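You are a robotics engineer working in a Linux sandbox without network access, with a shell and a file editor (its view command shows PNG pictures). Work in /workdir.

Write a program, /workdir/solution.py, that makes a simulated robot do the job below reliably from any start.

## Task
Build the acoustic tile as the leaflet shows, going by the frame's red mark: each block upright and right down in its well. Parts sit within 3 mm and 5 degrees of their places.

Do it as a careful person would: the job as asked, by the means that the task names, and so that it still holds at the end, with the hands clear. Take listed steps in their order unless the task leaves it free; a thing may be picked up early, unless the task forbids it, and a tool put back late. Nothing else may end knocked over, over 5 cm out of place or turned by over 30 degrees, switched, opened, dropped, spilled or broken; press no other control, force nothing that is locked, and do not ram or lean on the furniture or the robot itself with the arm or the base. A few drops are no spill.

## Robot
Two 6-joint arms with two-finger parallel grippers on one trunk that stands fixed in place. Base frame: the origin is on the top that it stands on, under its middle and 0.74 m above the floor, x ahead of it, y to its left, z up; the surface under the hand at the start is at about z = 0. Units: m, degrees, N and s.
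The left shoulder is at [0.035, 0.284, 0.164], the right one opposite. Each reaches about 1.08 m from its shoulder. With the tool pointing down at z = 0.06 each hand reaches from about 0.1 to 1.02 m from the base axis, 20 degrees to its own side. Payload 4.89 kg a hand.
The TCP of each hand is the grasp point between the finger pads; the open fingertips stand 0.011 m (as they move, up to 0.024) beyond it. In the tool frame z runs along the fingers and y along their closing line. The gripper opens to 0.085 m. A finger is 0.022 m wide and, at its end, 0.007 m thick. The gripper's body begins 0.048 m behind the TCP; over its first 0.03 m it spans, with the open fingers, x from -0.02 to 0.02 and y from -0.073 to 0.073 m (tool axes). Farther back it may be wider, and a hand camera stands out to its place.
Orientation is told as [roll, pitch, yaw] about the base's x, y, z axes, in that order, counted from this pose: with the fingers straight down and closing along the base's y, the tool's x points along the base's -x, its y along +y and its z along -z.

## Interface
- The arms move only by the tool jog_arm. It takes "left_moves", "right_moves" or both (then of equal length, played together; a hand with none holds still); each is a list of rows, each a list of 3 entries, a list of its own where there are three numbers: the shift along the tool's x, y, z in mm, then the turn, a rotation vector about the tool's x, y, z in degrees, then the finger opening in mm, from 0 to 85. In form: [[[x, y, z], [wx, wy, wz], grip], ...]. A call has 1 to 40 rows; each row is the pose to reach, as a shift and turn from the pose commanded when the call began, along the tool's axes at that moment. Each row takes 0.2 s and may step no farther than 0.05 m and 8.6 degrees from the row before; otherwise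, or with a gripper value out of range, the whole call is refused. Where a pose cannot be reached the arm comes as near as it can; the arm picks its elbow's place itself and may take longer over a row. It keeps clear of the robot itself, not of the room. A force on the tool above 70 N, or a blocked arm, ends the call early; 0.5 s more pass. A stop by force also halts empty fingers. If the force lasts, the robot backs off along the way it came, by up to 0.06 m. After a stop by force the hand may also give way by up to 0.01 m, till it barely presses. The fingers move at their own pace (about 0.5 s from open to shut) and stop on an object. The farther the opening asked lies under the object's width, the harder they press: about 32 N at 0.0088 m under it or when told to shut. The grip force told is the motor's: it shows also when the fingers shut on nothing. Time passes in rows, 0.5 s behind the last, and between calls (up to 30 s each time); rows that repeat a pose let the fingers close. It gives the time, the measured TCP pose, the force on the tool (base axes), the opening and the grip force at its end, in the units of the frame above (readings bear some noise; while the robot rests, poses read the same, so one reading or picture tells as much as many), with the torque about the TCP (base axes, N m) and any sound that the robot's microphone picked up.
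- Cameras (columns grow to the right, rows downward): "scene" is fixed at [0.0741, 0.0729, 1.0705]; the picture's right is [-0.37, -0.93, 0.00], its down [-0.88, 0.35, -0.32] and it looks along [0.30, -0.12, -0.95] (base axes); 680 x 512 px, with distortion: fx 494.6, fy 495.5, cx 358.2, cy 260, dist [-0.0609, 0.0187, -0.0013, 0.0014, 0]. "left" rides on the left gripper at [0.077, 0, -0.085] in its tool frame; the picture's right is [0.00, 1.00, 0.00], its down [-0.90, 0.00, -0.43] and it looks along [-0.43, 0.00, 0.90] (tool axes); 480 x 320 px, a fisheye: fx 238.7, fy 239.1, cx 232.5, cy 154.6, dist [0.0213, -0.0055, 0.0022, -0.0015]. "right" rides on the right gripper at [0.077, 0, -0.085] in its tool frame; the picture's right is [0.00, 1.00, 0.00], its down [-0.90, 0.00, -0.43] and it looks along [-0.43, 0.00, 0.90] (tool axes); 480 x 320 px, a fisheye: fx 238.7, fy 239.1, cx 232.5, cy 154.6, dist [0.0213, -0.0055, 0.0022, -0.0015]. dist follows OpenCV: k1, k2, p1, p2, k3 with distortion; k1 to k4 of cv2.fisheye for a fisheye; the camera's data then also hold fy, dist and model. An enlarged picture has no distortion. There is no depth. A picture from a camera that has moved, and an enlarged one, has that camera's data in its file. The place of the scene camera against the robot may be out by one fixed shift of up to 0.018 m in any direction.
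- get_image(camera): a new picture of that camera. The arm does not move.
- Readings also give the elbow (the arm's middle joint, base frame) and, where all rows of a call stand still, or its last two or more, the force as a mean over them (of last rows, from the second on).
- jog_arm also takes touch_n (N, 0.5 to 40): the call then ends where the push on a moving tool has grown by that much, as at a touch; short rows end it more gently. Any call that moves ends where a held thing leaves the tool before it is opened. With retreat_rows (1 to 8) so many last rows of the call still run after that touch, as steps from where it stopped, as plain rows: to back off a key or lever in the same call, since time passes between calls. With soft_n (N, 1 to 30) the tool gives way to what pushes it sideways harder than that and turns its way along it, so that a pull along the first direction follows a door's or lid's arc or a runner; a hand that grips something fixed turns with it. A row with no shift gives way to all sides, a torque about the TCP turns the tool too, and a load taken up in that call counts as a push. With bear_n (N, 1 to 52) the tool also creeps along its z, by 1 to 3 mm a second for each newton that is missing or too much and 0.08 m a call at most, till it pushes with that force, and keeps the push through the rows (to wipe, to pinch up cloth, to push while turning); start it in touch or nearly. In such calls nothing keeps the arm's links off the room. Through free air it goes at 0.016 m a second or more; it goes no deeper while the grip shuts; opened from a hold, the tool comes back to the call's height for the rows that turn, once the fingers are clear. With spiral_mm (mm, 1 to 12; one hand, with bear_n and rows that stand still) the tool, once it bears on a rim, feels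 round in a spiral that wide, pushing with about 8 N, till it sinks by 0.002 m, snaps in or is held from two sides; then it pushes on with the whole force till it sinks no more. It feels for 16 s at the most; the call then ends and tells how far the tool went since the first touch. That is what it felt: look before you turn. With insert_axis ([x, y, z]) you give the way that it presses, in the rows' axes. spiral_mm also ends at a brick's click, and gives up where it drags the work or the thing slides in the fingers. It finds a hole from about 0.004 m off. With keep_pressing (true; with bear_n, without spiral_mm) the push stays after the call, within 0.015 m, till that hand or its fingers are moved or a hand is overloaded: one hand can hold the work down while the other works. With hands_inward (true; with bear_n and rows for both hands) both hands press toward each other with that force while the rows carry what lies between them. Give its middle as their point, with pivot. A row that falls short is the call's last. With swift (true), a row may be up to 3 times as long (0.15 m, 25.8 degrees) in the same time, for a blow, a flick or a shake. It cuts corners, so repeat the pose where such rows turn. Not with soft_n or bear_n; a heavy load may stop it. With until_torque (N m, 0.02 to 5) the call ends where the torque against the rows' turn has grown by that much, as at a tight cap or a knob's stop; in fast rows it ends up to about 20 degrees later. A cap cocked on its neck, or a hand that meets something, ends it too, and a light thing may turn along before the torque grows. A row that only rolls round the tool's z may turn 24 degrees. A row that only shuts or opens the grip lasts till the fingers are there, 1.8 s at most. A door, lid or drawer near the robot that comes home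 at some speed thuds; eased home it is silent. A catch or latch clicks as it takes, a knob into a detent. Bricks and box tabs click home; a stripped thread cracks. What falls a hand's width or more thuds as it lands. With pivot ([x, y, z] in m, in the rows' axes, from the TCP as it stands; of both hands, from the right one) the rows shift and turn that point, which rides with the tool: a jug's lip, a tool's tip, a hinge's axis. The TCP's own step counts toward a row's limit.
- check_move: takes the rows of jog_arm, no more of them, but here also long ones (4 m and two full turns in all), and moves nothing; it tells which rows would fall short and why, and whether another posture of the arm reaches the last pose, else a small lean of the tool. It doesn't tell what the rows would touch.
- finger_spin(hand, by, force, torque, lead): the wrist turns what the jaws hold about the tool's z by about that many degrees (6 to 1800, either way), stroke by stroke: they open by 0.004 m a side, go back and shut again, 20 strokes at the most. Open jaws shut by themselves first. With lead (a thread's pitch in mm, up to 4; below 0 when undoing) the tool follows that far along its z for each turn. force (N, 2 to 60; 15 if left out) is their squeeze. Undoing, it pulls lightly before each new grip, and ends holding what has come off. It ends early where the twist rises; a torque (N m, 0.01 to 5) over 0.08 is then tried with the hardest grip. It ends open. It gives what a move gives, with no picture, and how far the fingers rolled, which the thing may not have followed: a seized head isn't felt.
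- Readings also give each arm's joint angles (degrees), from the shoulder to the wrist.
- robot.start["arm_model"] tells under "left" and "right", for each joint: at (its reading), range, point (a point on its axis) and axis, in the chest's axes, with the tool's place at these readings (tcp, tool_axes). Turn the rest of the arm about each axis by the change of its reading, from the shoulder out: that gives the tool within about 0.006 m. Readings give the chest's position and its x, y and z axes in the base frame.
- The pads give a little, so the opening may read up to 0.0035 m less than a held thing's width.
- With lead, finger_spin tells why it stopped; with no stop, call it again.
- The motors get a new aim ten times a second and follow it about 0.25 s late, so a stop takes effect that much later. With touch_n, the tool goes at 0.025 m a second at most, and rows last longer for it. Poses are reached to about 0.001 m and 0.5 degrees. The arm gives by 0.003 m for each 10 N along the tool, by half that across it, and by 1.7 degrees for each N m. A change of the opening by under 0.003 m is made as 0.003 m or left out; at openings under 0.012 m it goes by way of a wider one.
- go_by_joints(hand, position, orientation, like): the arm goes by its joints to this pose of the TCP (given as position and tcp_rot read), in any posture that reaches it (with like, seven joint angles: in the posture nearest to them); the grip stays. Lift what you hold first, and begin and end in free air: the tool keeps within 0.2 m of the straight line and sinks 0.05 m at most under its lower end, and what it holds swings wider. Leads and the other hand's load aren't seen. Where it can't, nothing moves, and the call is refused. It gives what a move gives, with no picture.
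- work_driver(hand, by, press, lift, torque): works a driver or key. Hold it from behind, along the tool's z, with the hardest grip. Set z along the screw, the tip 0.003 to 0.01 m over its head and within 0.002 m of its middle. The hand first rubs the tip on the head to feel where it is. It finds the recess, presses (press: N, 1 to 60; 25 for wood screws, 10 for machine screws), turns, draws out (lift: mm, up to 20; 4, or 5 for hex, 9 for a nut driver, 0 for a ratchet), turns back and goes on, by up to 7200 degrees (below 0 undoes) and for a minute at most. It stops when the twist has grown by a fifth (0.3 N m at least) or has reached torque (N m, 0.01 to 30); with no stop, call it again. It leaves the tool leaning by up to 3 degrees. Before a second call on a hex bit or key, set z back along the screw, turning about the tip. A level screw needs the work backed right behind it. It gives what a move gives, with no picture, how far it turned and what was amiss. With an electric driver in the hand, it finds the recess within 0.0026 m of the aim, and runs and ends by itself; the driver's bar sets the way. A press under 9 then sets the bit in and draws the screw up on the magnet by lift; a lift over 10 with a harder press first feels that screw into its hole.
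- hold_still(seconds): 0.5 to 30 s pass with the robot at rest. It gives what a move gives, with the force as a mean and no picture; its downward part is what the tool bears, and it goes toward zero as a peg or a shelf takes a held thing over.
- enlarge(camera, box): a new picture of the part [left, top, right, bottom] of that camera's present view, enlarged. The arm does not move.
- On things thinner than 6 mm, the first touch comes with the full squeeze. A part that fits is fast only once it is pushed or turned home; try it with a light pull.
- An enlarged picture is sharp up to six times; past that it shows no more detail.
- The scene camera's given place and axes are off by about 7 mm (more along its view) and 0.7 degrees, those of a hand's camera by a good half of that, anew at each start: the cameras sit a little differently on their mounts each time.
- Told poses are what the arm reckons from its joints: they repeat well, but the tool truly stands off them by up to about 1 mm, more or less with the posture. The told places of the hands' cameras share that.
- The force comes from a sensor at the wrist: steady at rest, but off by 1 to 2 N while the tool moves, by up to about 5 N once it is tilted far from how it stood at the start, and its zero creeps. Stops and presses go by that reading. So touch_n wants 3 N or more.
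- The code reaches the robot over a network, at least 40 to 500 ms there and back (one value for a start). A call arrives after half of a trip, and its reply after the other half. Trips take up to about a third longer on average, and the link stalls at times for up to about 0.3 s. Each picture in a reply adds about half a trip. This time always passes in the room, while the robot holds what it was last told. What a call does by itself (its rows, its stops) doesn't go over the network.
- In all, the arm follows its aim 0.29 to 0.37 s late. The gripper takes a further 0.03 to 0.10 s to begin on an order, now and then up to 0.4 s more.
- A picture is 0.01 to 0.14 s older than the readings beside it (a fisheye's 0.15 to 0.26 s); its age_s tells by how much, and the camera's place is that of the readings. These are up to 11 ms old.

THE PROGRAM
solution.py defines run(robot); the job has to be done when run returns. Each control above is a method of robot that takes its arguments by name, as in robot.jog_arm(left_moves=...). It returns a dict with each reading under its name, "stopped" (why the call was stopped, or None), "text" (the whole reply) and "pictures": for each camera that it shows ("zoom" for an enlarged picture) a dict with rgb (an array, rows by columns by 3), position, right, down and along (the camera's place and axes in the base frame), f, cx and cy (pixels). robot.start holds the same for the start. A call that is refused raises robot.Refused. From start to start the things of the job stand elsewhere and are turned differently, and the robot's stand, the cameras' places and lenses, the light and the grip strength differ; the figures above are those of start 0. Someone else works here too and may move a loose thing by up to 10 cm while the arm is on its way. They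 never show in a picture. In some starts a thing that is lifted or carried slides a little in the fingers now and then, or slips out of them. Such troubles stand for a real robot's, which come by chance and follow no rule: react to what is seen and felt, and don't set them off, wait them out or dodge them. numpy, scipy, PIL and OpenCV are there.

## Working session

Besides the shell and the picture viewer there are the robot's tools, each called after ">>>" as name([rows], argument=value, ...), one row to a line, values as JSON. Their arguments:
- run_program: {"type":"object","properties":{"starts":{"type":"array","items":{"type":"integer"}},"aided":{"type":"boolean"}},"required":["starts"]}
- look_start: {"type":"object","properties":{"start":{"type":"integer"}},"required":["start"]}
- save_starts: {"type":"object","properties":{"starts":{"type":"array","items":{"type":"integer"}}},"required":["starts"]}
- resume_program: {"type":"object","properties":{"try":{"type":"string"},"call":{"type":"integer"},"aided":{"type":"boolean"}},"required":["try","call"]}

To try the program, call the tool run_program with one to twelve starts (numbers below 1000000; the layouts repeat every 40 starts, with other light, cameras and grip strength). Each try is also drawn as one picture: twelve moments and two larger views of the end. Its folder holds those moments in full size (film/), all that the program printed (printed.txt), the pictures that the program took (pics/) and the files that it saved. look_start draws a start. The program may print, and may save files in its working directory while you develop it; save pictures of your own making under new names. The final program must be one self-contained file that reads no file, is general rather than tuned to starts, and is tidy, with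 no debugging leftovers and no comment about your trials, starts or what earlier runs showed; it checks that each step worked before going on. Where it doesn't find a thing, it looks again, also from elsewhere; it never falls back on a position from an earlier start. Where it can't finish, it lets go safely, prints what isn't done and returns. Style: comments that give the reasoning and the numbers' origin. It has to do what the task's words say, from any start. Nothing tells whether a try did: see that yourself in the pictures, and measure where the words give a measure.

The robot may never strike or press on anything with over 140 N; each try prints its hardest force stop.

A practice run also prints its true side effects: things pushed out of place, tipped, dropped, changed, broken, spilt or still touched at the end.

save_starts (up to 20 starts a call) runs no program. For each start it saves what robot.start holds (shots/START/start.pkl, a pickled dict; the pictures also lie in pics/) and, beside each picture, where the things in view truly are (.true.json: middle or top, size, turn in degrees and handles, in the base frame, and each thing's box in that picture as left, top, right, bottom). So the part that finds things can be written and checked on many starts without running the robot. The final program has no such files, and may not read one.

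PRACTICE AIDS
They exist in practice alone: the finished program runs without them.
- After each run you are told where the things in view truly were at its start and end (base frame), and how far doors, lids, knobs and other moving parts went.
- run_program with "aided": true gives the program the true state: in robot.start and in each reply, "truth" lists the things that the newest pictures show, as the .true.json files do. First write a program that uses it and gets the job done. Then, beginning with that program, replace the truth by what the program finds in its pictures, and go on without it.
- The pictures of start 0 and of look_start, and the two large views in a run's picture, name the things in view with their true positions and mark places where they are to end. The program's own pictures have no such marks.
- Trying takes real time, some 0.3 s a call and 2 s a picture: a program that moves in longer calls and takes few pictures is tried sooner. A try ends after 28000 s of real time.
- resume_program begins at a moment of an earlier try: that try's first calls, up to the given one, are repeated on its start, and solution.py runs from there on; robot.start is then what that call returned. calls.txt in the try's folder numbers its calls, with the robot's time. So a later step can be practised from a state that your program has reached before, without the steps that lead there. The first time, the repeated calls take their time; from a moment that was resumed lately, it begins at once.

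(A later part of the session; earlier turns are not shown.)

```bash
cd /workdir && cat src/30_blocks.py src/40_hand.py
```

```text
# ---------------------------------------------------------------- blocks and obstacles

# How far a fit may move a block: along x, y and z, then about them. All pieces of an edge share its
# error, so these are a third of what is really to be expected.
LEVEL = (0.01, 0.01, 0.0007, 0, 0, 10)              # one that rests on the table or a tray
ANYHOW = (0.01, 0.01, 0.01, 15, 15, 15)             # one that has fallen on something
IN_WELL = (0.001, 0.001, 0.0004, 0, 0, 1)
GRIPPED = (0.0004, 0.002, 0.002, 0.3, 0.7, 0.3)     # y: the closing line, z: the plumb line
SLID = (0.0015, 0.002, 0.004, 0.3, 2, 0.3)


def colour_share(pictures, box, others=()):
    """How much of the block's visible faces has its colour, and how much of them is visible."""
    shares, facing = [], 0
    for picture in pictures:
        eye = box.pose.into(picture.camera.at)
        faces = [lattice(*[[np.sign(eye[k])] if i == k else np.linspace(-0.7, 0.7, 4) for i in range(3)])
                 for k in range(3) if abs(eye[k]) - box.half[k] > 0.12 * np.linalg.norm(eye)]
        points = box.pose.out(np.reshape(faces, (-1, 3)) * box.half)
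        facing = max(facing, len(points))
        pixels = picture.project(points[picture.sees(points, others)])
        # In the hand's shadow, cream has the colour of the wood round it.
        shaded = box.kind == "cream" and np.linalg.norm(box.pose.at - picture.tool.at) < 0.15
        shares.append(sample(picture.colours[box.kind], pixels) + shaded * sample(picture.colours["wood"], pixels))
    seen = np.concatenate(shares)
    return seen.sum() / max(len(seen), 1), max(len(share) for share in shares) / max(facing, 1)


def fit_block(pictures, box, others, spread, reaches=(0.006, 0.003, 0.0015), axes=np.eye(3)):
    """The block fitted to the pictures, and 0 to 1 how well they bear it out."""
    shape = block(box.kind)
    pose, share, seen = fit(pictures, box.pose, lambda pose, p: (box_edges(shape, pose.into(p.camera.at)), others),
                            spread, reaches, axes)
    colour, visible = colour_share(pictures, box.at(pose), others)
    # A block shows 12 pieces of edge from straight above and up to 36 from the side.
    # Of a cream block, only the top may show as cream.
    needed = 0.35 if box.kind == "cream" else 0.6
    return box.at(pose), share * min(1, colour / needed) * (seen >= 9 and visible > 0.3)


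def best_poses(pictures, kind, places, turns, number):
    """Tries a block at all the places in all the turns; gives the few that look best, well apart."""
    half = block(kind).half
    agree, views = np.ones(len(places)), np.zeros(len(places))
    for picture in pictures:
        # Whichever way a block is turned, its outline holds a disc of 15 mm radius round its middle.
        pixels = picture.project(places)
        disc = pixels[:, None] + 0.010 * picture.scale(places)[:, None, None] * lattice([-1, 0, 1], [-1, 0, 1])
        seen = sample(picture.unscreened, pixels) > 0.5
        agree *= np.where(seen, 0.15 + 0.85 * sample(picture.colours[kind], disc).mean(1), 0.7)
        views += seen
    ranked = np.argsort(-agree * (views > 0))[:150000 // len(turns)]
    places = places[ranked[(agree[ranked] ** (1 / len(pictures)) > 0.45) & (views[ranked] > 0)]]
    if not len(places):
        return []
    signs = np.array([np.roll((0, a, b), k) for k in range(3) for a in (-1, 1) for b in (-1, 1)], np.float32)
    ways = (signs == 0).astype(np.float32)
    total, counted = np.zeros((2, len(places), len(turns)))
    for picture in pictures:
        middles = picture.camera.into(places).astype(np.float32)
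        for t, axes in enumerate((picture.camera.axes.T @ turns).astype(np.float32)):
            shown = ((-middles @ axes)[:, None] * signs > half).any(2)
            ends = middles[:, None, None] + (((signs[:, None] + ways[:, None] * np.array([[-0.6], [0], [0.6]])) * half) @ axes.T)
            pixels = picture.f * ends[..., :2] / np.maximum(ends[..., 2:], 1e-3) + picture.middle
            run = pixels[:, :, 2] - pixels[:, :, 0]
            normal = np.round(np.arctan2(run[..., 0], -run[..., 1]) * 12 / np.pi).astype(int)[..., None] % 12
            column, row = np.moveaxis(np.clip(pixels + 0.5, 0, np.array(picture.rgb.shape[1::-1]) - 1).astype(int), -1, 0)
            weight = picture.unscreened[row, column] * shown[..., None]
            total[:, t] += (picture.edge_maps[normal, row, column] * weight).sum((1, 2))
            counted[:, t] += weight.sum((1, 2))
    score, chosen = total / (counted + 4), []
    while len(chosen) < number and score.max() > 0.25:
        p, t = np.unravel_index(score.argmax(), score.shape)
        chosen.append(block(kind, Pose(places[p], turns[t])))
        alike = np.einsum("tij,ij->t", turns, turns[t]) > 1 + 2 * np.cos(np.radians(22))
        score[np.ix_(np.linalg.norm(places - places[p], axis=1) < 0.011, alike)] = 0
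        score[np.linalg.norm(places - places[p], axis=1) < 0.025] *= 0.93     # give other spots their turn
    return chosen


def overlap(a, b):
    """Whether two blocks would stand in each other by more than two fits may be off."""
    return clearance([a.grown(-0.004)], [b]) < 1e-6


def refit(pictures, box, others):
    """A resting block fitted anew, and the fit's merit. One view tells a tilt poorly, so a level block
    stays level unless tilting it (as on a tray's rim) fits clearly better."""
    tilted = fit_block(pictures, box, others, (0.003,) * 3 + (3,) * 3)
    if min(box.pose.tilt, 90 - box.pose.tilt) > 0.01:
        return tilted
    level = fit_block(pictures, box, others, LEVEL)
    return tilted if tilted[1] > level[1] + 0.15 else level


def sits(pictures, seat, others, bar=SURE):
    """Whether a block is seen right down in its well. A well has 1 mm of play, so a block stays up only
    if it is wedged askew, and then its top stands 4 mm or more to one side."""
    box, merit = fit_block(pictures, seat, others, IN_WELL, (0.003, 0.0015))
    return merit > bar and np.linalg.norm(box.pose.at - seat.pose.at) < 0.002


def confirm(pictures, guesses, known, spread, bar=SURE):
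    """Those of the guessed blocks that the pictures bear out, fitted; the best first."""
    fitted, found = [fit_block(pictures, guess, known, spread) for guess in guesses], []
    # Blocks may hide each other, so those that look half right are judged again behind the surer ones.
    for box, merit in sorted(fitted, key=lambda pair: -pair[1]):
        if merit > 0.35 and not any(overlap(box, other) for other in found + known):
            box, merit = fit_block(pictures, box, found + known, spread, (0.003, 0.0015))
            if merit > bar and box.corners()[:, 2].min() > -0.006:
                found.append(box)
    return found


def find_blocks(pictures, kinds, middle, radius, known, ways=("upright",), bar=SURE):
    """Blocks within the radius, where no known box stands. They are looked for "upright" or
    "lying" on the table or a tray, or "anyhow" (fallen on something: that takes two views or more)."""
    ticks, guesses = np.arange(-radius, radius, 0.004), []
    ground = np.c_[lattice(ticks, ticks) + middle[:2], np.zeros(len(ticks) ** 2)]
    for kind, way in product(kinds, ways):
        if way == "upright":
            places, turns = ground + (HEIGHT[kind] + TRAY) / 2 * UP, turn_z(np.arange(0, 90, 10))
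        elif way == "lying":
            places, turns = ground + (SIDE + TRAY) / 2 * UP, turn_z(np.arange(0, 180, 10)) @ turn((0, 90, 0))
        else:
            places = np.concatenate([ground + z * UP for z in np.arange(0.02, 0.13, 0.005)])
            turns = np.array([turn(tilt * turn_z(toward)[:, 0]) @ turn_z(spin) for tilt in range(0, 91, 15)
                              for toward in np.linspace(0, 360, 1 + int(24 * np.sin(np.radians(tilt))), False)
                              for spin in toward + np.arange(0, 90, 15)])
        for box in known:
            near = np.abs(places - box.pose.at).max(1) < np.linalg.norm(box.half) + 0.012
            near[near] = box.distance(places[near]) < 0.012
            places = places[~near]
        guesses += best_poses(pictures, kind, places, turns, 24)
    return confirm(pictures, guesses, known, ANYHOW if "anyhow" in ways else LEVEL, bar)


def find_held(picture, box):
    """The block as it hangs in the hand. The pads keep it centred and square; along them it may have slid
    or swung. Only one or two of its faces show, so another pose than that at the grip has to fit better."""
    across = picture.tool.axes[:, 1]
    axes = np.column_stack([np.cross(across, UP), across, UP])

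    def tried(guess, spread):
        found, merit = fit_block([picture], guess, [], spread, axes=axes)
        moved = np.linalg.norm(found.pose.at - box.pose.at) / 0.15 + angle_between(found.pose.axes, box.pose.axes) / 100
        return merit - moved, merit, found

    best = tried(box, GRIPPED)
    if best[1] < 0.85 or np.linalg.norm(best[2].pose.at - box.pose.at) > 0.002:
        ticks = np.arange(-0.033, 0.034, 0.003)
        turns = turn(np.outer(np.arange(-40, 41, 5), across)) @ box.pose.axes
        guesses = [box.at(box.pose.shifted(-slide * UP)) for slide in np.arange(0.003, 0.03, 0.003)]
        guesses += best_poses([picture], box.kind, box.pose.at + lattice(ticks, [0], ticks) @ axes.T, turns, 8)
        best = max([best] + [tried(guess, SLID) for guess in guesses], key=lambda entry: entry[0])
    return best[2] if best[1] > SURE else box


def find_clutter(picture):
    """Big pale things on the table, like the tub, as boxes. The tub's rim is 45 to 50 mm high."""
    pale = (picture.colours["white"] + picture.colours["teal"] > 0.5) & (picture.unscreened > 0)
    pale = cv2.morphologyEx(pale.astype(np.uint8), cv2.MORPH_OPEN, np.ones((3, 3)))
    _, labels, stats, _ = cv2.connectedComponentsWithStats(cv2.morphologyEx(pale, cv2.MORPH_CLOSE, np.ones((5, 5))))
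    boxes = []
    for k in 1 + np.flatnonzero(stats[1:, 4] > 2500):
        points = picture.on_plane(np.argwhere(labels == k)[:, ::-1], 0.045)[:, :2]
        points = points[np.linalg.norm(points - picture.camera.at[:2], axis=1) < 0.45]
        if len(points) > 2000:
            middle, size, yaw = cv2.minAreaRect(points.astype(np.float32))
            boxes.append(Box(Pose(middle + (0.0275,), turn_z(yaw)), size + (0.055,)))
    return boxes


# ---------------------------------------------------------------- the leaflet

def read_panel(picture, corners):
    """Reads a four-cornered patch as the frame from above. Gives the kind for each well, and the corners
    in the frame's order; None unless it shows 16 plain fields, four of each colour, and one red mark."""
    square = np.float32([(-1, -1), (1, -1), (1, 1), (-1, 1)]) * FRAME / 2

    def colours_at(points, corners):
        mapping = cv2.getPerspectiveTransform(square, np.float32(corners))
        return sample(picture.smooth, cv2.perspectiveTransform(np.float32(points).reshape(1, -1, 2), mapping)[0])

    bar = lattice(np.linspace(MARK[0] + 0.002, MARK[1], 4), np.linspace(-0.025, 0.025, 8))
    red = [redness(colours_at(bar, np.roll(corners, k, 0))).mean() for k in range(4)]
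    corners = np.roll(corners, np.argmax(red), 0)
    spots = lattice(*[np.linspace(-0.01, 0.01, 4)] * 2)
    fields = np.log([colours_at(well_middle(cell)[:2] + spots, corners) + 10 for cell in CELLS])
    tone, left, kinds = np.median(fields, 1), list(range(16)), {}
    # By rank, so that the light and the camera's cast don't matter: the bluest four are blue, the
    # darkest of the rest brown, the reddest of the rest orange.
    for kind, trait in (("blue", (-1, 0, 1)), ("brown", (-1, -1, 0)), ("orange", (1, 0, -1)), ("cream", (1, 1, 1))):
        left.sort(key=lambda k: -tone[k] @ trait)
        kinds[kind], left = left[:4], left[4:]
    typical = {kind: np.median(tone[members], 0) for kind, members in kinds.items()}
    apart = min(np.linalg.norm(a - b) for a, b in combinations(typical.values(), 2))
    stray = max(np.linalg.norm(fields[k] - typical[kind], axis=1).mean() for kind in kinds for k in kinds[kind])
    if apart < 0.3 or stray > 0.45 * apart or np.diff(np.sort(red))[-1] < 0.05:
        return None
    return {CELLS[k]: kind for kind in kinds for k in kinds[kind]}, corners


def find_plan(picture):
    """Looks for the leaflet's view from above among the drawings, which are holes in the white paper."""
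    rgb = picture.smooth / picture.wood * WOOD
    paper = (rgb.min(2) > 0.72 * rgb.max(2)) & (rgb.mean(2) > 0.6 * np.percentile(rgb.mean(2), 75))
    ink = cv2.morphologyEx((~paper).astype(np.uint8), cv2.MORPH_CLOSE, np.ones((2, 2)), anchor=(0, 0))
    for size in (3, 5, 9):                            # opening takes off the ruled lines and the letters
        outlines, _ = cv2.findContours(cv2.morphologyEx(ink, cv2.MORPH_OPEN, np.ones((size, size))),
                                       cv2.RETR_LIST, cv2.CHAIN_APPROX_SIMPLE)
        for outline in outlines:
            hull = cv2.convexHull(outline, clockwise=True)
            if cv2.contourArea(outline) > 900 and len(hull) >= 4:
                corners = cv2.approxPolyN(hull, 4).reshape(-1, 2).astype(np.float32)
                if len(corners) == 4 and cv2.contourArea(hull) > 0.88 * cv2.contourArea(corners):
                    # The frame's corners run anticlockwise from above; rows grow downward in a picture.
                    plan = read_panel(picture, corners[::-1] if cv2.contourArea(corners, True) > 0 else corners)
                    if plan:
                        return plan
    return None


def leaflet_card(picture, corners):
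    """The leaflet as a box, from where the corners of its view from above are seen."""
    corners = corners[np.argsort(picture.rays(corners)[:, 2] / np.linalg.norm(picture.rays(corners), axis=1))]
    edges = np.array([picture.on_plane(corners[:2], PANEL[0]), picture.on_plane(corners[2:], PANEL[1])])
    middle, runs = edges.mean((0, 1)), edges[:, 1] - edges[:, 0]
    leftward = (runs * np.sign(np.cross(middle - picture.camera.at, runs)[:, 2:])).sum(0)
    panel = Pose(middle, turn_z(heading(leftward) - 90) @ turn((0, LEAN, 0)))
    up_the_card = SHEET[1] / 2 - middle[2] / np.cos(np.radians(LEAN))
    # 15 mm more all round: the panel is small, so it tells the card's turn to some 3 degrees only.
    return Box(panel @ Pose((0, PANEL[2], up_the_card)), (0,) + SHEET).grown(0.015)


# ---------------------------------------------------------------- an arm

class Hand:
    """One arm. Each move aims from the pose last read, so errors don't add up."""

    def __init__(self, robot, side):
        self.robot, self.side, self.sign = robot, side, 1 if side == "left" else -1
        self.mount, self.wood = Pose(), WOOD        # its camera's error and cast
        self.opening, self.held, self.parked = OPEN, None, False     # held: a block in the tool's axes
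        self.read(robot.start)

    def read(self, reply):
        turned = Rotation.from_euler("xyz", reply[self.side + "_tcp_rot"], degrees=True).as_matrix()
        self.tool = Pose(reply[self.side + "_position"], turned @ DOWN)
        self.gap = reply[self.side + "_finger_gap"]

    def wrist(self, pose):
        """Where the wrist, 0.245 m behind the TCP, stands from the arm's first axis (x, y)."""
        return pose.out((0, 0, -0.245))[:2] - (BASE[0], self.sign * BASE[1])

    def may_reach(self, pose):
        """A quick sieve before check_move is asked: the fingers point down rather than level, the wrist
        is off the upper arm and off its stop, and the hand is not over on the other arm's side."""
        return (pose.axes[2, 2] < -0.45 and np.linalg.norm(self.wrist(pose)) > FOLDED
                and self.sign * pose.at[1] > -0.22 and abs(self.attitude(pose)[2]) < ROLL)

    def attitude(self, pose):
        """The tool's lean (a rotation vector), its yaw, and its roll: that yaw against the arm's heading.
        The yaw is unwrapped so that going straight from one to another never passes the wrist's stop."""
        axis = np.cross(-UP, pose.axes[:, 2])
        lean = axis / (np.linalg.norm(axis) + 1e-12) * pose.tilt
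        wrist = self.wrist(pose)
        ahead = heading(wrist) + self.sign * np.degrees(np.arcsin(min(1, BASE[2] / np.linalg.norm(wrist))))
        roll = (heading((turn(-lean) @ pose.axes @ DOWN)[:, 0]) - ahead + 180) % 360 - 180
        return lean, ahead + roll, roll

    def line(self, start, goal, step=0.04):
        """Poses for the rows from one pose to another, with half a step to start and to stop."""
        a, b = (np.r_[pose.at, lean, yaw] for pose in (start, goal) for lean, yaw, _ in [self.attitude(pose)])
        change = b - a
        rows = int(max(np.linalg.norm(change[:3]) / step, (np.linalg.norm(change[3:6]) + abs(change[6])) / 8)) + 1
        shares = np.r_[np.arange(0.5, rows), rows] / rows if rows > 1 else [1]
        return [Pose(x[:3], turn(x[3:6]) @ turn_z(x[6]) @ DOWN) for x in a + np.outer(shares, change)]

    def rows(self, path):
        steps = [self.tool.inverse() @ pose for pose in path]
        return {self.side + "_moves": [[(step.at * 1000).tolist(),
                                        Rotation.from_matrix(step.axes).as_rotvec(degrees=True).tolist(),
                                        float(self.opening * 1000)] for step in steps]}

    def can_follow(self, path):
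        reply = self.robot.check_move(**self.rows(path[::-(len(path) // 24 + 1)][::-1]))
        return "would fall short" not in reply["text"]

    def follow(self, path, opening=None, **options):
        """Goes along the path; False if the arm was stopped or didn't get there."""
        self.opening, self.parked = self.opening if opening is None else opening, False
        while path:
            # A call takes 40 rows, and a row's rotation vector tells half a turn at most.
            number = next((k for k, pose in enumerate(path[:40]) if angle_between(self.tool.axes, pose.axes) > 165), 40)
            part, path = path[:number], path[number:]
            reply = self.robot.jog_arm(**self.rows(part), **options)
            self.read(reply)
            if reply["stopped"] or np.linalg.norm(self.tool.at - part[-1].at) > 0.005:
                return False
        return True

    def move(self, goal, step=0.04, **options):
        return self.follow(self.line(self.tool, goal, step), **options)

    def set_fingers(self, opening):
        """Three rows: the fingers may start 0.5 s late and need 0.2 s."""
        self.follow([self.tool] * 3, opening)

    def holds(self):
        """The fingers stand off the opening asked only while something is between them."""
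        return self.gap > self.opening + SQUEEZE / 2 - 0.002

    def bodies(self):
        """The hand and its load, in the tool's axes. The fingers may still be on their way."""
        return hand_boxes(self.gap) + ([self.held] if self.held else hand_boxes(self.opening))


# ---------------------------------------------------------------- grips

# The eight ways that a block fits a well: four sides to the front, either end up.
WAYS_UP = [turn_z(yaw) @ turn((flip, 0, 0)) for yaw in (0, 90, 180, 270) for flip in (0, 180)]


def carry(boxes, pose):
    return [box.carried(pose) for box in boxes]


class Grip:
    """A way for a hand to take a block. Its cost counts in units of about 15 degrees of lean."""

    def __init__(self, hand, box, pose, width, depth):
        self.hand, self.box, self.pose, self.width = hand, box, pose, width
        self.opening = self.drop = None             # settled as the planning goes on
        self.cost = pose.tilt / 15 + 0.024 / depth + abs(hand.attitude(pose)[2]) / 180

    @property
    def held(self):
        return self.box.carried(self.pose.inverse())


def grips(hand, box):
    """Grips across two opposite faces, upright or leaning about the closing line, as deep as the
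    pads (37 mm) go with some to spare, or less."""
    ends = box.pose.out(np.outer((-1, 0, 1), UP) * (box.half[2] - 0.015))
    for across, width in zip(box.pose.axes.T, 2 * box.half):
        if abs(across[2]) > 0.6 or width > 0.06:
            continue
        down = (across * across[2] - UP) / np.sqrt(1 - across[2] ** 2)
        for along in turn(np.outer((0, 10, -10, 22, -22, 34, -34, 45, -45, 58, -58), across)) @ down:
            # The fingers aim at the middle or near an end, and the depth counts from where that line enters.
            entries, slope = [], along @ box.pose.axes
            for aim in ends[ends[:, 2] > box.pose.at[2] - 0.008]:
                entry = aim - along * np.min((box.half + np.sign(slope) * box.pose.into(aim)) / (np.abs(slope) + 1e-9))
                if all(np.linalg.norm(entry - other) > 0.008 for other in entries):
                    entries.append(entry)
            for entry, depth, y in product(entries, (0.028, 0.022, 0.0165, 0.013, 0.0115, 0.0098), (across, -across)):
                pose = Pose(entry + (depth - fingertip(width)) * along, np.column_stack([np.cross(y, along), y, along]))
                if hand.may_reach(pose):
                    yield Grip(hand, box, pose, width, depth)
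```

```bash
cd /workdir && sed -n 1,270p src/50_job.py
```

```text
# ---------------------------------------------------------------- the job

class GiveUp(Exception):
    pass


class Bench:
    """What is known of the table, and the looking that keeps it up to date."""

    def __init__(self, robot):
        self.robot, self.hands = robot, [Hand(robot, "left"), Hand(robot, "right")]
        self.frame, self.leaflet, self.pattern = None, [], {}
        self.filled, self.loose = {}, []            # kinds by well, and all other blocks
        self.last_seen = None                       # where a block went missing
        # The table with the trays' floors, the arms' feet and the pole of the scene camera.
        self.table = span((-1, -1, -0.1), (1.5, 1, TRAY))
        # Any block may be moved unseen, so the hands travel over the height of the tallest.
        self.headroom = span((-1, -1, -0.1), (1.5, 1, TRAY + max(HEIGHT.values())))
        self.fixtures = [Box(Pose((BASE[0], y, 0)), (0.18, 0.18, 0.3)) for y in (-BASE[1], BASE[1])]
        self.fixtures.append(Box(Pose((0.05, 0, 0)), (0.09, 0.09, 1.0)))

    def frame_box(self, height=RIM):
        return Box(self.frame @ Pose(height / 2 * UP), (FRAME, FRAME, height))

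    def blocks(self, but=None):
        inside = [seated(kind, cell).carried(self.frame) for cell, kind in self.filled.items()]
        return inside + [box for box in self.loose if box is not but]

    def solids(self):
        """Where no further block can be: in the known ones and the fixtures, and under the wells' floor."""
        return self.blocks() + self.fixtures + [self.frame_box(FLOOR)]

    def obstacles(self, but=None):
        return [self.table] + self.fixtures + self.leaflet + self.blocks(but) + ([self.frame_box()] if self.frame else [])

    def missing(self):
        known = [box.kind for box in self.blocks()] + [hand.held.kind for hand in self.hands if hand.held]
        return [kind for kind in HEIGHT if known.count(kind) < list(self.pattern.values()).count(kind)]

    # ---- getting about

    def route(self, hand, start, goal, bodies):
        """Up, across and down, as low as leaves room: a load that slips should not fall far."""
        obstacles = self.obstacles() + [self.headroom]
        for height in np.r_[np.arange(max(start.at[2], goal.at[2]), 0.34, 0.01), max(0.34, goal.at[2])]:
            a, b = (pose.shifted((height - pose.at[2]) * UP) for pose in (start, goal))
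            across = hand.line(a, b)
            if all(clearance(carry(bodies, p), obstacles, q.at - p.at) > 0.9 * ROOM for p, q in zip([a] + across, across)):
                break
        return hand.line(start, a) + across + hand.line(b, goal)

    def backed_off(self, pose, way, bodies, more=()):
        """The nearest pose that way that leaves room round hand and load."""
        obstacles = self.obstacles() + list(more)
        for distance in np.arange(0.01, 0.2, 0.005):
            if clearance(carry(bodies, pose.shifted(distance * way)), obstacles, 0.2 * UP) > ROOM:
                break
        return pose.shifted(distance * way)

    def park(self, hand):
        """High over its own side, out of the other arm's way."""
        if not hand.parked:
            path = self.route(hand, hand.tool, Pose((0.38, hand.sign * 0.48, 0.30), DOWN), hand.bodies())
            hand.parked = hand.follow(path + path[-1:])

    def take_turn(self, hand):
        self.park(self.hands[self.hands[0] is hand])

    def travel(self, hand, goal, check=False):
        self.take_turn(hand)
        path = self.route(hand, hand.tool, goal, hand.bodies())
        return (not check or hand.can_follow(path)) and hand.follow(path + [goal])    # a still row, for a picture

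    # ---- looking

    def look(self, hand, part):
        data = self.robot.enlarge(camera=hand.side, box=part)["pictures"]["zoom"]
        return Picture(data, hand.tool, hand.gap, hand.mount, hand.wood, self.leaflet)

    def view(self, hand, at, yaw=0, pitch=0, part=WIDE):
        """A picture from this place of the TCP, or from higher up if something is in the way; or None."""
        pose = self.backed_off(Pose(at - 0.01 * UP, turn_z(yaw) @ turn((0, pitch, 0)) @ DOWN), UP, hand.bodies())
        if not hand.held:
            hand.opening = OPEN
        if hand.may_reach(pose) and self.travel(hand, pose, check=True):
            return self.look(hand, part)
        return None

    def find_frame(self, hand):
        """Looks for the frame, first where it was last or before the robot, then round about."""
        middle = self.frame.at if self.frame else np.array([0.34, 0.02, 0])
        for shift, yaw in product([(0, 0), (-0.08, 0), (0, 0.15), (0, -0.15), (0.12, 0)], (0, 60, -60)):
            picture = self.view(hand, middle + (shift + (0.30,)), yaw)
            if picture:
                load = carry([hand.held], hand.tool) if hand.held else []
                frame = find_frame(picture, self.filled, self.loose + load)
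                if frame:
                    self.frame = frame
                    return picture
        raise GiveUp("the frame was not found")

    def read_leaflet(self, hand):
        """The camera looks 25 degrees ahead of the fingers; 40 more face the leaning card."""
        for (x, y, z), yaw in product([(0.06, 0, 0.32), (0.08, -0.12, 0.28), (0, 0.12, 0.32), (-0.05, 0, 0.36)], (0, -30, 30)):
            picture = self.view(hand, self.frame.at + (x, y, z), yaw, -40, [40, 0, 440, 240])
            plan = picture and find_plan(picture)
            if plan:
                self.pattern, self.leaflet = plan[0], [leaflet_card(picture, plan[1])]
                return
        raise GiveUp("the leaflet could not be read")

    def calibrate(self, hand):
        """Three views of the frame, a quarter turn apart, give this camera's true place and its cast."""
        for _ in range(3):
            pictures = [self.view(hand, self.frame.at + turn_z(yaw) @ (0.015, 0, 0.17), yaw, part=AHEAD)
                        for yaw in hand.sign * np.array([-90, 0, 90])]
            pictures = [picture for picture in pictures if picture]
            found = len(pictures) > 1 and calibrate(pictures, self.frame, self.filled)
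            if found:
                hand.mount, self.frame = found
                hand.wood = np.median([wood_colour(picture, self.frame) for picture in pictures], 0)
                return
            self.find_frame(hand)
        raise GiveUp(f"the {hand.side} camera's views of the frame don't agree")

    def survey(self):
        """Finds the frame, reads the leaflet, and has each hand look over its own side."""
        for hand in self.hands:
            # The hands start near the leaflet's top (0.26 m), which hasn't been seen yet.
            hand.move(hand.tool.shifted(max(0.34 - hand.tool.at[2], 0) * UP))
        left = self.hands[0]
        left.wood = wood_colour(self.find_frame(left), self.frame)
        self.read_leaflet(left)
        for hand in self.hands:
            self.calibrate(hand)
            picture = self.view(hand, np.array([max(self.frame.at[0], 0.32), self.frame.at[1] + hand.sign * 0.3, 0.3]))
            if picture:
                # The frame and the cream blocks may look pale too, but are no clutter.
                self.fixtures += [box for box in find_clutter(picture)
                                  if box.distance(self.frame.at) > FRAME / 2 and box.half[:2].min() > 0.04]
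                self.note(find_blocks([picture], HEIGHT, hand.tool.at, 0.25, self.solids()))

    def note(self, boxes):
        """A block counts as in its well within the task's 3 mm and 5 degrees; a view from above tells
        its height 3 mm worse than that."""
        for box in boxes:
            inside = self.frame.inverse() @ box.pose
            cell = min(CELLS, key=lambda cell: np.linalg.norm(inside.at - well_middle(cell)))
            off = np.abs(inside.at - seated(box.kind, cell).pose.at)
            if (self.pattern[cell] == box.kind and (off < (0.003, 0.003, 0.006)).all()
                    and min(angle_between(inside.axes, way) for way in WAYS_UP) < 5):
                self.filled[cell] = box.kind
            else:
                self.loose.append(box)

    def review(self, pictures):
        """Fits the loose blocks near the hand anew, and forgets those that should show but don't."""
        tool = pictures[-1].tool
        for box in sorted(self.loose, key=lambda box: -box.corners()[:, 2].max()):
            others = self.blocks(but=box)
            colour, visible = colour_share(pictures, box, others)
            gone = visible > 0.6 and colour < 0.2
            if visible > 0.45 and np.linalg.norm((box.pose.at - tool.at)[:2]) < 0.12:
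                fitted, merit = refit(pictures, box, others + [self.frame_box()])
                if merit > SURE:
                    box.pose = fitted.pose
                gone = merit <= SURE and (gone or visible > 0.8)
            if gone:
                self.lose(box)

    def lose(self, box):
        self.loose = [other for other in self.loose if other is not box]
        self.last_seen = box.pose.at

    def discover(self, pictures, spot):
        """Adds the missing blocks that the pictures show round the spot: on the table, in a well, or fallen
        on something. The fewer the views (of three), the better they have to fit."""
        bar = SURE + 0.1 * (3 - len(pictures))

        def look_for(*ways):
            for box in find_blocks(pictures, self.missing(), spot, 0.16, self.solids(), ways, bar):
                if box.kind in self.missing():
                    self.note([box])

        look_for("upright", "lying")
        for kind, cell in product(self.missing(), CELLS):
            seat = seated(kind, cell).carried(self.frame)
            # From straight above, an empty well has the outline of a block and nearly the colour of a cream one.
            aslant = [p for p in pictures if np.linalg.norm((p.camera.at - seat.pose.at)[:2]) > 0.2 * p.camera.at[2]]
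            if (aslant and kind in self.missing() and not any(overlap(seat, other) for other in self.blocks())
                    and sits(aslant, seat, self.blocks() + [self.frame_box()], SURE + 0.1 * (3 - len(aslant)))):
                self.note([seat])
        if len(pictures) > 1:
            look_for("anyhow")

    def search(self):
        """Looks for missing blocks: from three sides where one was last seen, then farther and farther off."""
        start = self.frame.at if self.last_seen is None else self.last_seen * (1, 1, 0)
        spots = sorted(lattice((0.24, 0.46), np.arange(-0.6, 0.61, 0.2), [0.0]), key=lambda at: np.linalg.norm(at - start))
        for spot in [start] + spots:
            hand = min(self.hands, key=lambda hand: 0.1 * hand.parked - hand.sign * spot[1])
            # Near its own foot an arm can't point down, so it looks from farther out.
            at = np.array([max(spot[0], 0.3 if abs(spot[1]) > 0.25 else 0.2), spot[1], 0.21])
            pictures = []
            for yaw in (0, -90 * hand.sign, 90 * hand.sign):
                picture = self.view(hand, at, yaw)
                if picture:
                    pictures.append(picture)
                    self.review(pictures)
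                    self.discover(pictures, spot)
                    if not self.missing():
                        return


class Builder(Bench):
    """Plans and makes the moves."""

    def __init__(self, robot):
        super().__init__(robot)
        self.spare_places, self.wanted = [], []     # wanted: the blocks of which one is to be moved next
        self.tried, self.stuck = [], 0              # the grips made so far, and how often none was found

    def due(self):
        """The kind that the leaflet's present step is about; None when all wells are filled."""
        return next((kind for kind in HEIGHT for cell in CELLS if self.pattern[cell] == kind and cell not in self.filled), None)

    # ---- planning

    def drops(self, hand, held, width, start, box=None, aside=False):
        """Ways to put a held block down, as (cost, the tool's pose, the well or None), cheapest first.
        A spare place costs a second grip. A fallen block that can't be stood up from where it lies is first
        laid on one. box is the block while it isn't taken yet."""
        obstacles, loose = self.obstacles(but=box), [other for other in self.loose if other is not box]
        targets = [(0, seated(held.kind, cell).carried(self.frame).pose, cell) for cell in CELLS
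                   if self.pattern[cell] == held.kind == self.due() and cell not in self.filled and not aside]
        # A spare place is best with 40 mm round the block, for the fingers of the next grip.
        places, regrip = np.reshape(self.spare_places, (-1, 3)), 8 * bool(targets)
        rooms = np.min([other.distance(places + 0.02 * UP) for other in obstacles[1:]], 0) - SIDE / 2
        stances = [(regrip, Pose(HEIGHT[held.kind] / 2 * UP, self.frame.axes))]
        if held.carried(start).pose.tilt > 45:
            stances += [(regrip + 12, Pose(SIDE / 2 * UP, self.frame.axes @ turn(tip))) for tip in ((90, 0, 0), (0, 90, 0))]
        targets += [(cost + 150 * max(0.04 - room, 0), stance.shifted(at), None)
                    for (cost, stance), (at, room) in product(stances, zip(places, rooms)) if room > 0.018
                    and all(other.distance(at) > 0.08 for other in self.wanted if aside and other in loose)]
        options, yaw = [], hand.attitude(start)[1]
        for (cost, target, cell), way in product(targets, WAYS_UP):
            pose = target @ Pose(axes=way) @ held.pose.inverse()
            if hand.may_reach(pose):
                cost += pose.tilt / 15 + abs(hand.attitude(pose)[1] - yaw) / 180 + 2 * np.linalg.norm(pose.at - start.at)
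                options.append((cost, pose, cell))
        shut, released = hand_boxes(width), hand_boxes(width + 0.012)
        # Once the block is in the hand it may do to let go a little above the floor.
        spare = 0.0 if box else TIGHT
        for cost, pose, cell in sorted(options, key=lambda option: option[0]):
            raised, others = pose.shifted(spare * UP), loose if cell else obstacles[1:]
            free = not others or clearance([held.carried(pose)], others, 0.15 * UP) > TIGHT
            if free and min(clearance(carry(shut, raised), obstacles, 0.15 * UP),
                            clearance(carry(released, raised), obstacles, -0.1 * pose.axes[:, 2])) > TIGHT:
                yield cost, pose, cell

    def fit_fingers(self, grip):
        """Picks the opening that leaves most room to the block and its neighbours; False if too little."""
        others, way = self.obstacles(but=grip.box), -0.12 * grip.pose.axes[:, 2]
        if clearance(carry(hand_boxes(grip.width), grip.pose), others, 0.15 * UP) < TIGHT:
            return False
        room, grip.opening = max((min(0.007, clearance(carry(hand_boxes(gap), grip.pose), others + [grip.box], way)), gap)
                                 for gap in grip.width + np.array([0.016, 0.012, 0.009]))
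        grip.cost += 300 * (0.007 - room)
        return room > TIGHT
```

```bash
cd /workdir && sed -n 271,530p src/50_job.py
```

```text
    def hover(self, grip):
        return self.backed_off(grip.pose, -grip.pose.axes[:, 2], hand_boxes(grip.opening), [self.headroom])

    def in_reach(self, grip):
        hand, hover, bodies = grip.hand, self.hover(grip), hand_boxes(grip.width) + [grip.held]
        self.take_turn(hand)
        lifted, over = (pose.shifted(0.08 * UP) for pose in (grip.pose, grip.drop))
        return hand.can_follow(self.route(hand, hand.tool, hover, bodies[:-1]) + hand.line(hover, grip.pose, 0.02)
                               + hand.line(lifted, over) + hand.line(over, grip.drop, 0.02))

    def choose(self, candidates, aside=False, check=True):
        """The cheapest grip that has room, leads to a place for the block and is in reach; or None.
        The tests cost time, so only the grip that is cheapest so far goes on to its next one."""
        order, out_of_reach = count(), []
        queue = [(grip.cost, next(order), grip) for grip in candidates]
        heapq.heapify(queue)
        while queue:
            grip = heapq.heappop(queue)[2]
            if grip.opening is None:
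                if not self.fit_fingers(grip):
                    continue
            elif grip.drop is None:
                cost, grip.drop, _ = next(self.drops(grip.hand, grip.held, grip.width, grip.pose, grip.box, aside), (0, None, None))
                if grip.drop is None:
                    continue
                grip.cost += cost
            elif any(grip.hand is other.hand and grip.box is other.box and np.allclose(grip.pose.axes, other.pose.axes)
                     for other in out_of_reach):
                continue
            elif not check or self.in_reach(grip):
                return grip
            else:
                out_of_reach.append(grip)
                continue
            heapq.heappush(queue, (grip.cost, next(order), grip))
        return None

    def grip_for(self, boxes, aside=False):
        """A hand keeps to its own side and the frame. The one at work is preferred, and so is another
        grip than one that has been tried on the same spot."""
        candidates = []
        for hand, box in product(self.hands, boxes):
            if hand.sign * (box.pose.at[1] - self.frame.at[1]) > -0.15:
                tried = [other.pose for other in self.tried if other.hand is hand and overlap(other.box, box)]
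                for grip in grips(hand, box):
                    grip.cost += 1.5 * hand.parked + 2 * sum(angle_between(pose.axes, grip.pose.axes) < 5 for pose in tried)
                    candidates.append(grip)
        return self.choose(candidates, aside)

    # ---- moving a block

    def pick(self, grip, aside):
        """Takes the block, looking on the way: it may have been moved. True if it hangs in the hand."""
        hand, box = grip.hand, grip.box
        hand.opening = grip.opening
        if not self.travel(hand, self.hover(grip)):
            return False
        known = len(self.loose)
        self.review([self.look(hand, NEAR)])
        if len(self.loose) < known:
            return False
        grip = self.choose([g for g in grips(hand, box) if angle_between(g.pose.axes, grip.pose.axes) < 12], aside, False)
        if not grip:
            return False
        hover = self.hover(grip)
        there = hand.move(hover, opening=grip.opening) and hand.move(grip.pose, 0.005, touch_n=TOUCH)
        held, merit = refit([self.look(hand, NEAR)], box, self.blocks(but=box) + [self.frame_box()])
        if not there or merit < SURE or np.linalg.norm(held.pose.at - box.pose.at) > 0.005:
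            hand.move(hover, 0.02)
            self.lose(box)
            return False
        hand.set_fingers(grip.width - SQUEEZE)
        self.lose(box)
        if abs(hand.gap - grip.width + 0.002) > 0.004:
            hand.set_fingers(grip.opening)
            hand.move(hover, 0.02)
            return False
        hand.held = box.at(hand.tool.inverse() @ held.pose)
        hand.held.pose.at[1] = 0
        hand.move(self.backed_off(hand.tool, UP, hand.bodies()), 0.02)
        return self.still_held(hand)

    def still_held(self, hand):
        if not hand.holds():
            self.last_seen, hand.held = hand.tool.at, None
            hand.move(self.backed_off(hand.tool, UP, hand.bodies()), 0.02)
        return hand.held is not None

    def see_frame(self, picture, others):
        """Fits the frame anew; False if it isn't about where it was."""
        pose, share, seen = fit([picture], self.frame, frame_model(self.filled, others), (0.004, 0.004, 0.001, 0, 0, 1.5))
        if share > 0.7 and seen > 15:
            self.frame = Pose(pose.at * (1, 1, 0), pose.axes)
        return share > 0.7 and seen > 15

    def lower(self, hand, goal):
        """Sets the block down by touch. Gives how far above its goal the tool ended."""
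        # It stops with the block 5 mm over the lead-in, to take out what the arm has strayed on the way.
        poised = goal.shifted((RIM - FLOOR + 0.005) * UP)
        if hand.move(goal.shifted((hand.tool.at[2] - goal.at[2]) * UP)) and hand.move(poised, 0.005, touch_n=TOUCH):
            for _ in range(2):
                if np.linalg.norm((hand.tool.at - goal.at)[:2]) > 0.0004:
                    hand.move(poised)
            # Aimed 3 mm too low, the arm (0.3 mm a newton) can press no harder than 10 N.
            hand.move(goal.shifted(-0.003 * UP), 0.003, touch_n=TOUCH)
            # The lead-in takes a firmer push to draw a block in.
            if 0.003 < hand.tool.at[2] - goal.at[2] < RIM - FLOOR and hand.holds():
                hand.move(hand.tool.shifted((goal.at[2] - 0.002 - hand.tool.at[2]) * UP), 0.002, touch_n=3 * TOUCH)
        return hand.tool.at[2] - goal.at[2]

    def let_go(self, hand):
        box, hand.held = hand.held.carried(hand.tool), None
        hand.set_fingers(hand.opening + SQUEEZE + 0.012)
        back = self.backed_off(hand.tool, -hand.tool.axes[:, 2], hand.bodies(), [box])
        hand.follow(hand.line(hand.tool, back, 0.02) + [back])
        self.last_seen = box.pose.at

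    def check_placed(self, hand, box, cell):
        """Looks whether the block stands as it should; if not, it counts as missing."""
        picture = self.look(hand, NEAR)
        if cell is None:
            self.note(confirm([picture], [box], self.solids(), LEVEL))
            # Each spare place is used once, so that no awkward case comes round again.
            self.spare_places = [at for at in self.spare_places if box.distance(at) > 0.01]
        elif sits([picture], box, self.blocks() + [self.frame_box()]):
            self.filled[cell] = box.kind

    def put_down(self, hand, aside):
        """Brings the held block to a well, or else to a spare place."""
        width, blocked = hand.opening + SQUEEZE, 0
        for _ in range(12):
            for _, pose, cell in self.drops(hand, hand.held, width, hand.tool, aside=aside or blocked >= 3):
                hover = self.backed_off(pose, UP, hand.bodies())
                path = self.route(hand, hand.tool, hover, hand.bodies())
                if hand.can_follow(path + hand.line(hover, pose, 0.02)):
                    break
            else:
                break
            hand.follow(path + [hover])
            if not self.still_held(hand):
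                return
            picture = self.look(hand, NEAR)
            load = find_held(picture, hand.held.carried(hand.tool))
            hand.held = load.carried(hand.tool.inverse())
            if cell and not self.see_frame(picture, self.loose + [load]):
                blocked += 1
                self.find_frame(hand)
                continue
            # With the block as it truly hangs, the same way down must still be free.
            goal = next((other for _, other, well in self.drops(hand, hand.held, width, hand.tool, aside=not cell)
                         if well == cell and np.linalg.norm(other.at - pose.at) < 0.03
                         and angle_between(other.axes, pose.axes) < 6), None)
            if goal is None:
                continue
            short = self.lower(hand, goal)
            if not self.still_held(hand):
                return
            if short < BEVEL - FLOOR - 0.002:
                box = hand.held.carried(goal)
                self.let_go(hand)
                self.check_placed(hand, box, cell)
                return
            blocked += 1
            hand.move(self.backed_off(hand.tool, UP, hand.bodies()), 0.02)
            if not self.still_held(hand):
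                return
        raise GiveUp(f"no free place was found for a {hand.held.kind} block")

    def move_one(self):
        """Moves the next block. What lies on the frame comes first; what hems a block in is put aside."""
        on_frame = [box for box in self.loose if clearance([box], [self.frame_box()], -0.1 * UP) < 1e-6]
        due = [box for box in self.loose if box.kind == self.due() and box not in on_frame]
        self.wanted = on_frame + due
        grip, aside = self.grip_for(on_frame) or self.grip_for(due), False
        if not grip and self.wanted:
            apart = {box: clearance([box], self.wanted) for box in self.loose if box not in self.wanted}
            nearest = sorted((box for box in apart if apart[box] < 0.06), key=apart.get)
            grip, aside = next(filter(None, (self.grip_for([box], True) for box in nearest)), None), True
        if grip:
            self.tried.append(grip)
            if self.pick(grip, aside):
                self.put_down(grip.hand, aside)
        elif self.stuck < 3:
            # What seems out of reach may have been seen wrongly, so it is looked for anew.
            self.stuck += 1
            for box in self.wanted:
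                self.lose(box)
        else:
            raise GiveUp(f"no {self.due()} block was found that a hand can take")

    def inspect(self):
        """Looks over the whole tile; a block that doesn't show in its well counts as missing again."""
        hand = min(self.hands, key=lambda hand: hand.parked)
        doubted = dict(self.filled)
        for shift in [(0, 0)] + list(product((-PITCH, PITCH), repeat=2)):
            # The camera, 77 mm off the tool's axis, has to look down between the taller blocks.
            picture = self.view(hand, self.frame.out(shift + (0.22,)) + (0.06, 0, 0), part=AHEAD)
            if picture and not self.see_frame(picture, self.loose):
                self.find_frame(hand)
            for cell, kind in list(doubted.items()) if picture else ():
                box = seated(kind, cell).carried(self.frame)
                if sits([picture], box, [other for other in self.blocks() if not overlap(box, other)] + [self.frame_box()]):
                    del doubted[cell]
            if not doubted:
                return
        for cell in doubted:
            self.last_seen = self.frame.out(well_middle(cell))
            del self.filled[cell]

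    def build(self):
        self.survey()
        # Flat places to stand a block on: where one stood, and the bare table round the frame.
        self.spare_places = [box.pose.at * (1, 1, 0) + TRAY * UP for box in self.loose]
        self.spare_places += list(self.frame.out(lattice((-0.06, 0, 0.06), (-0.142, 0.142), [0])))
        self.spare_places += list(self.frame.out(lattice([-0.145], (-0.07, 0.07), [0])))
        known, inspected = len(CELLS), False
        for _ in range(4 * len(CELLS)):             # far more than mishaps take; it only ends a hopeless case
            # A block that a search has missed is searched for again when the work can't go on without it.
            if self.missing() and (len(self.blocks()) < known or all(box.kind != self.due() for box in self.loose)):
                self.search()
                known = len(self.blocks())
            if self.due():
                self.move_one()
            elif inspected:
                return
            inspected = not self.due()
            if inspected:
                self.inspect()
        raise GiveUp("too many moves went wrong")

    def finish(self):
        """Sets down what a hand may still hold, right where it is, and takes both hands clear."""
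        for hand in sorted(self.hands, key=lambda hand: hand.parked):
            if hand.held:
                hand.move(hand.tool.shifted(-hand.held.carried(hand.tool).corners()[:, 2].min() * UP), 0.005, touch_n=TOUCH)
                self.let_go(hand)
            self.park(hand)


def run(robot):
    builder = Builder(robot)
    try:
        builder.build()
        print("The tile is built: all 16 blocks were seen upright and right down in their wells.")
    except (GiveUp, robot.Refused) as trouble:
        empty = [f"{builder.pattern.get(cell, 'a block')} in row {cell[0] + 1}, column {cell[1] + 1}"
                 for cell in CELLS if cell not in builder.filled]
        print(f"Not finished: {trouble}. Still to do (rows from the red mark, columns from the right): {'; '.join(empty)}.")
    try:
        builder.finish()
    except robot.Refused as trouble:
        print(f"The hands could not be taken clear: {trouble}")
```

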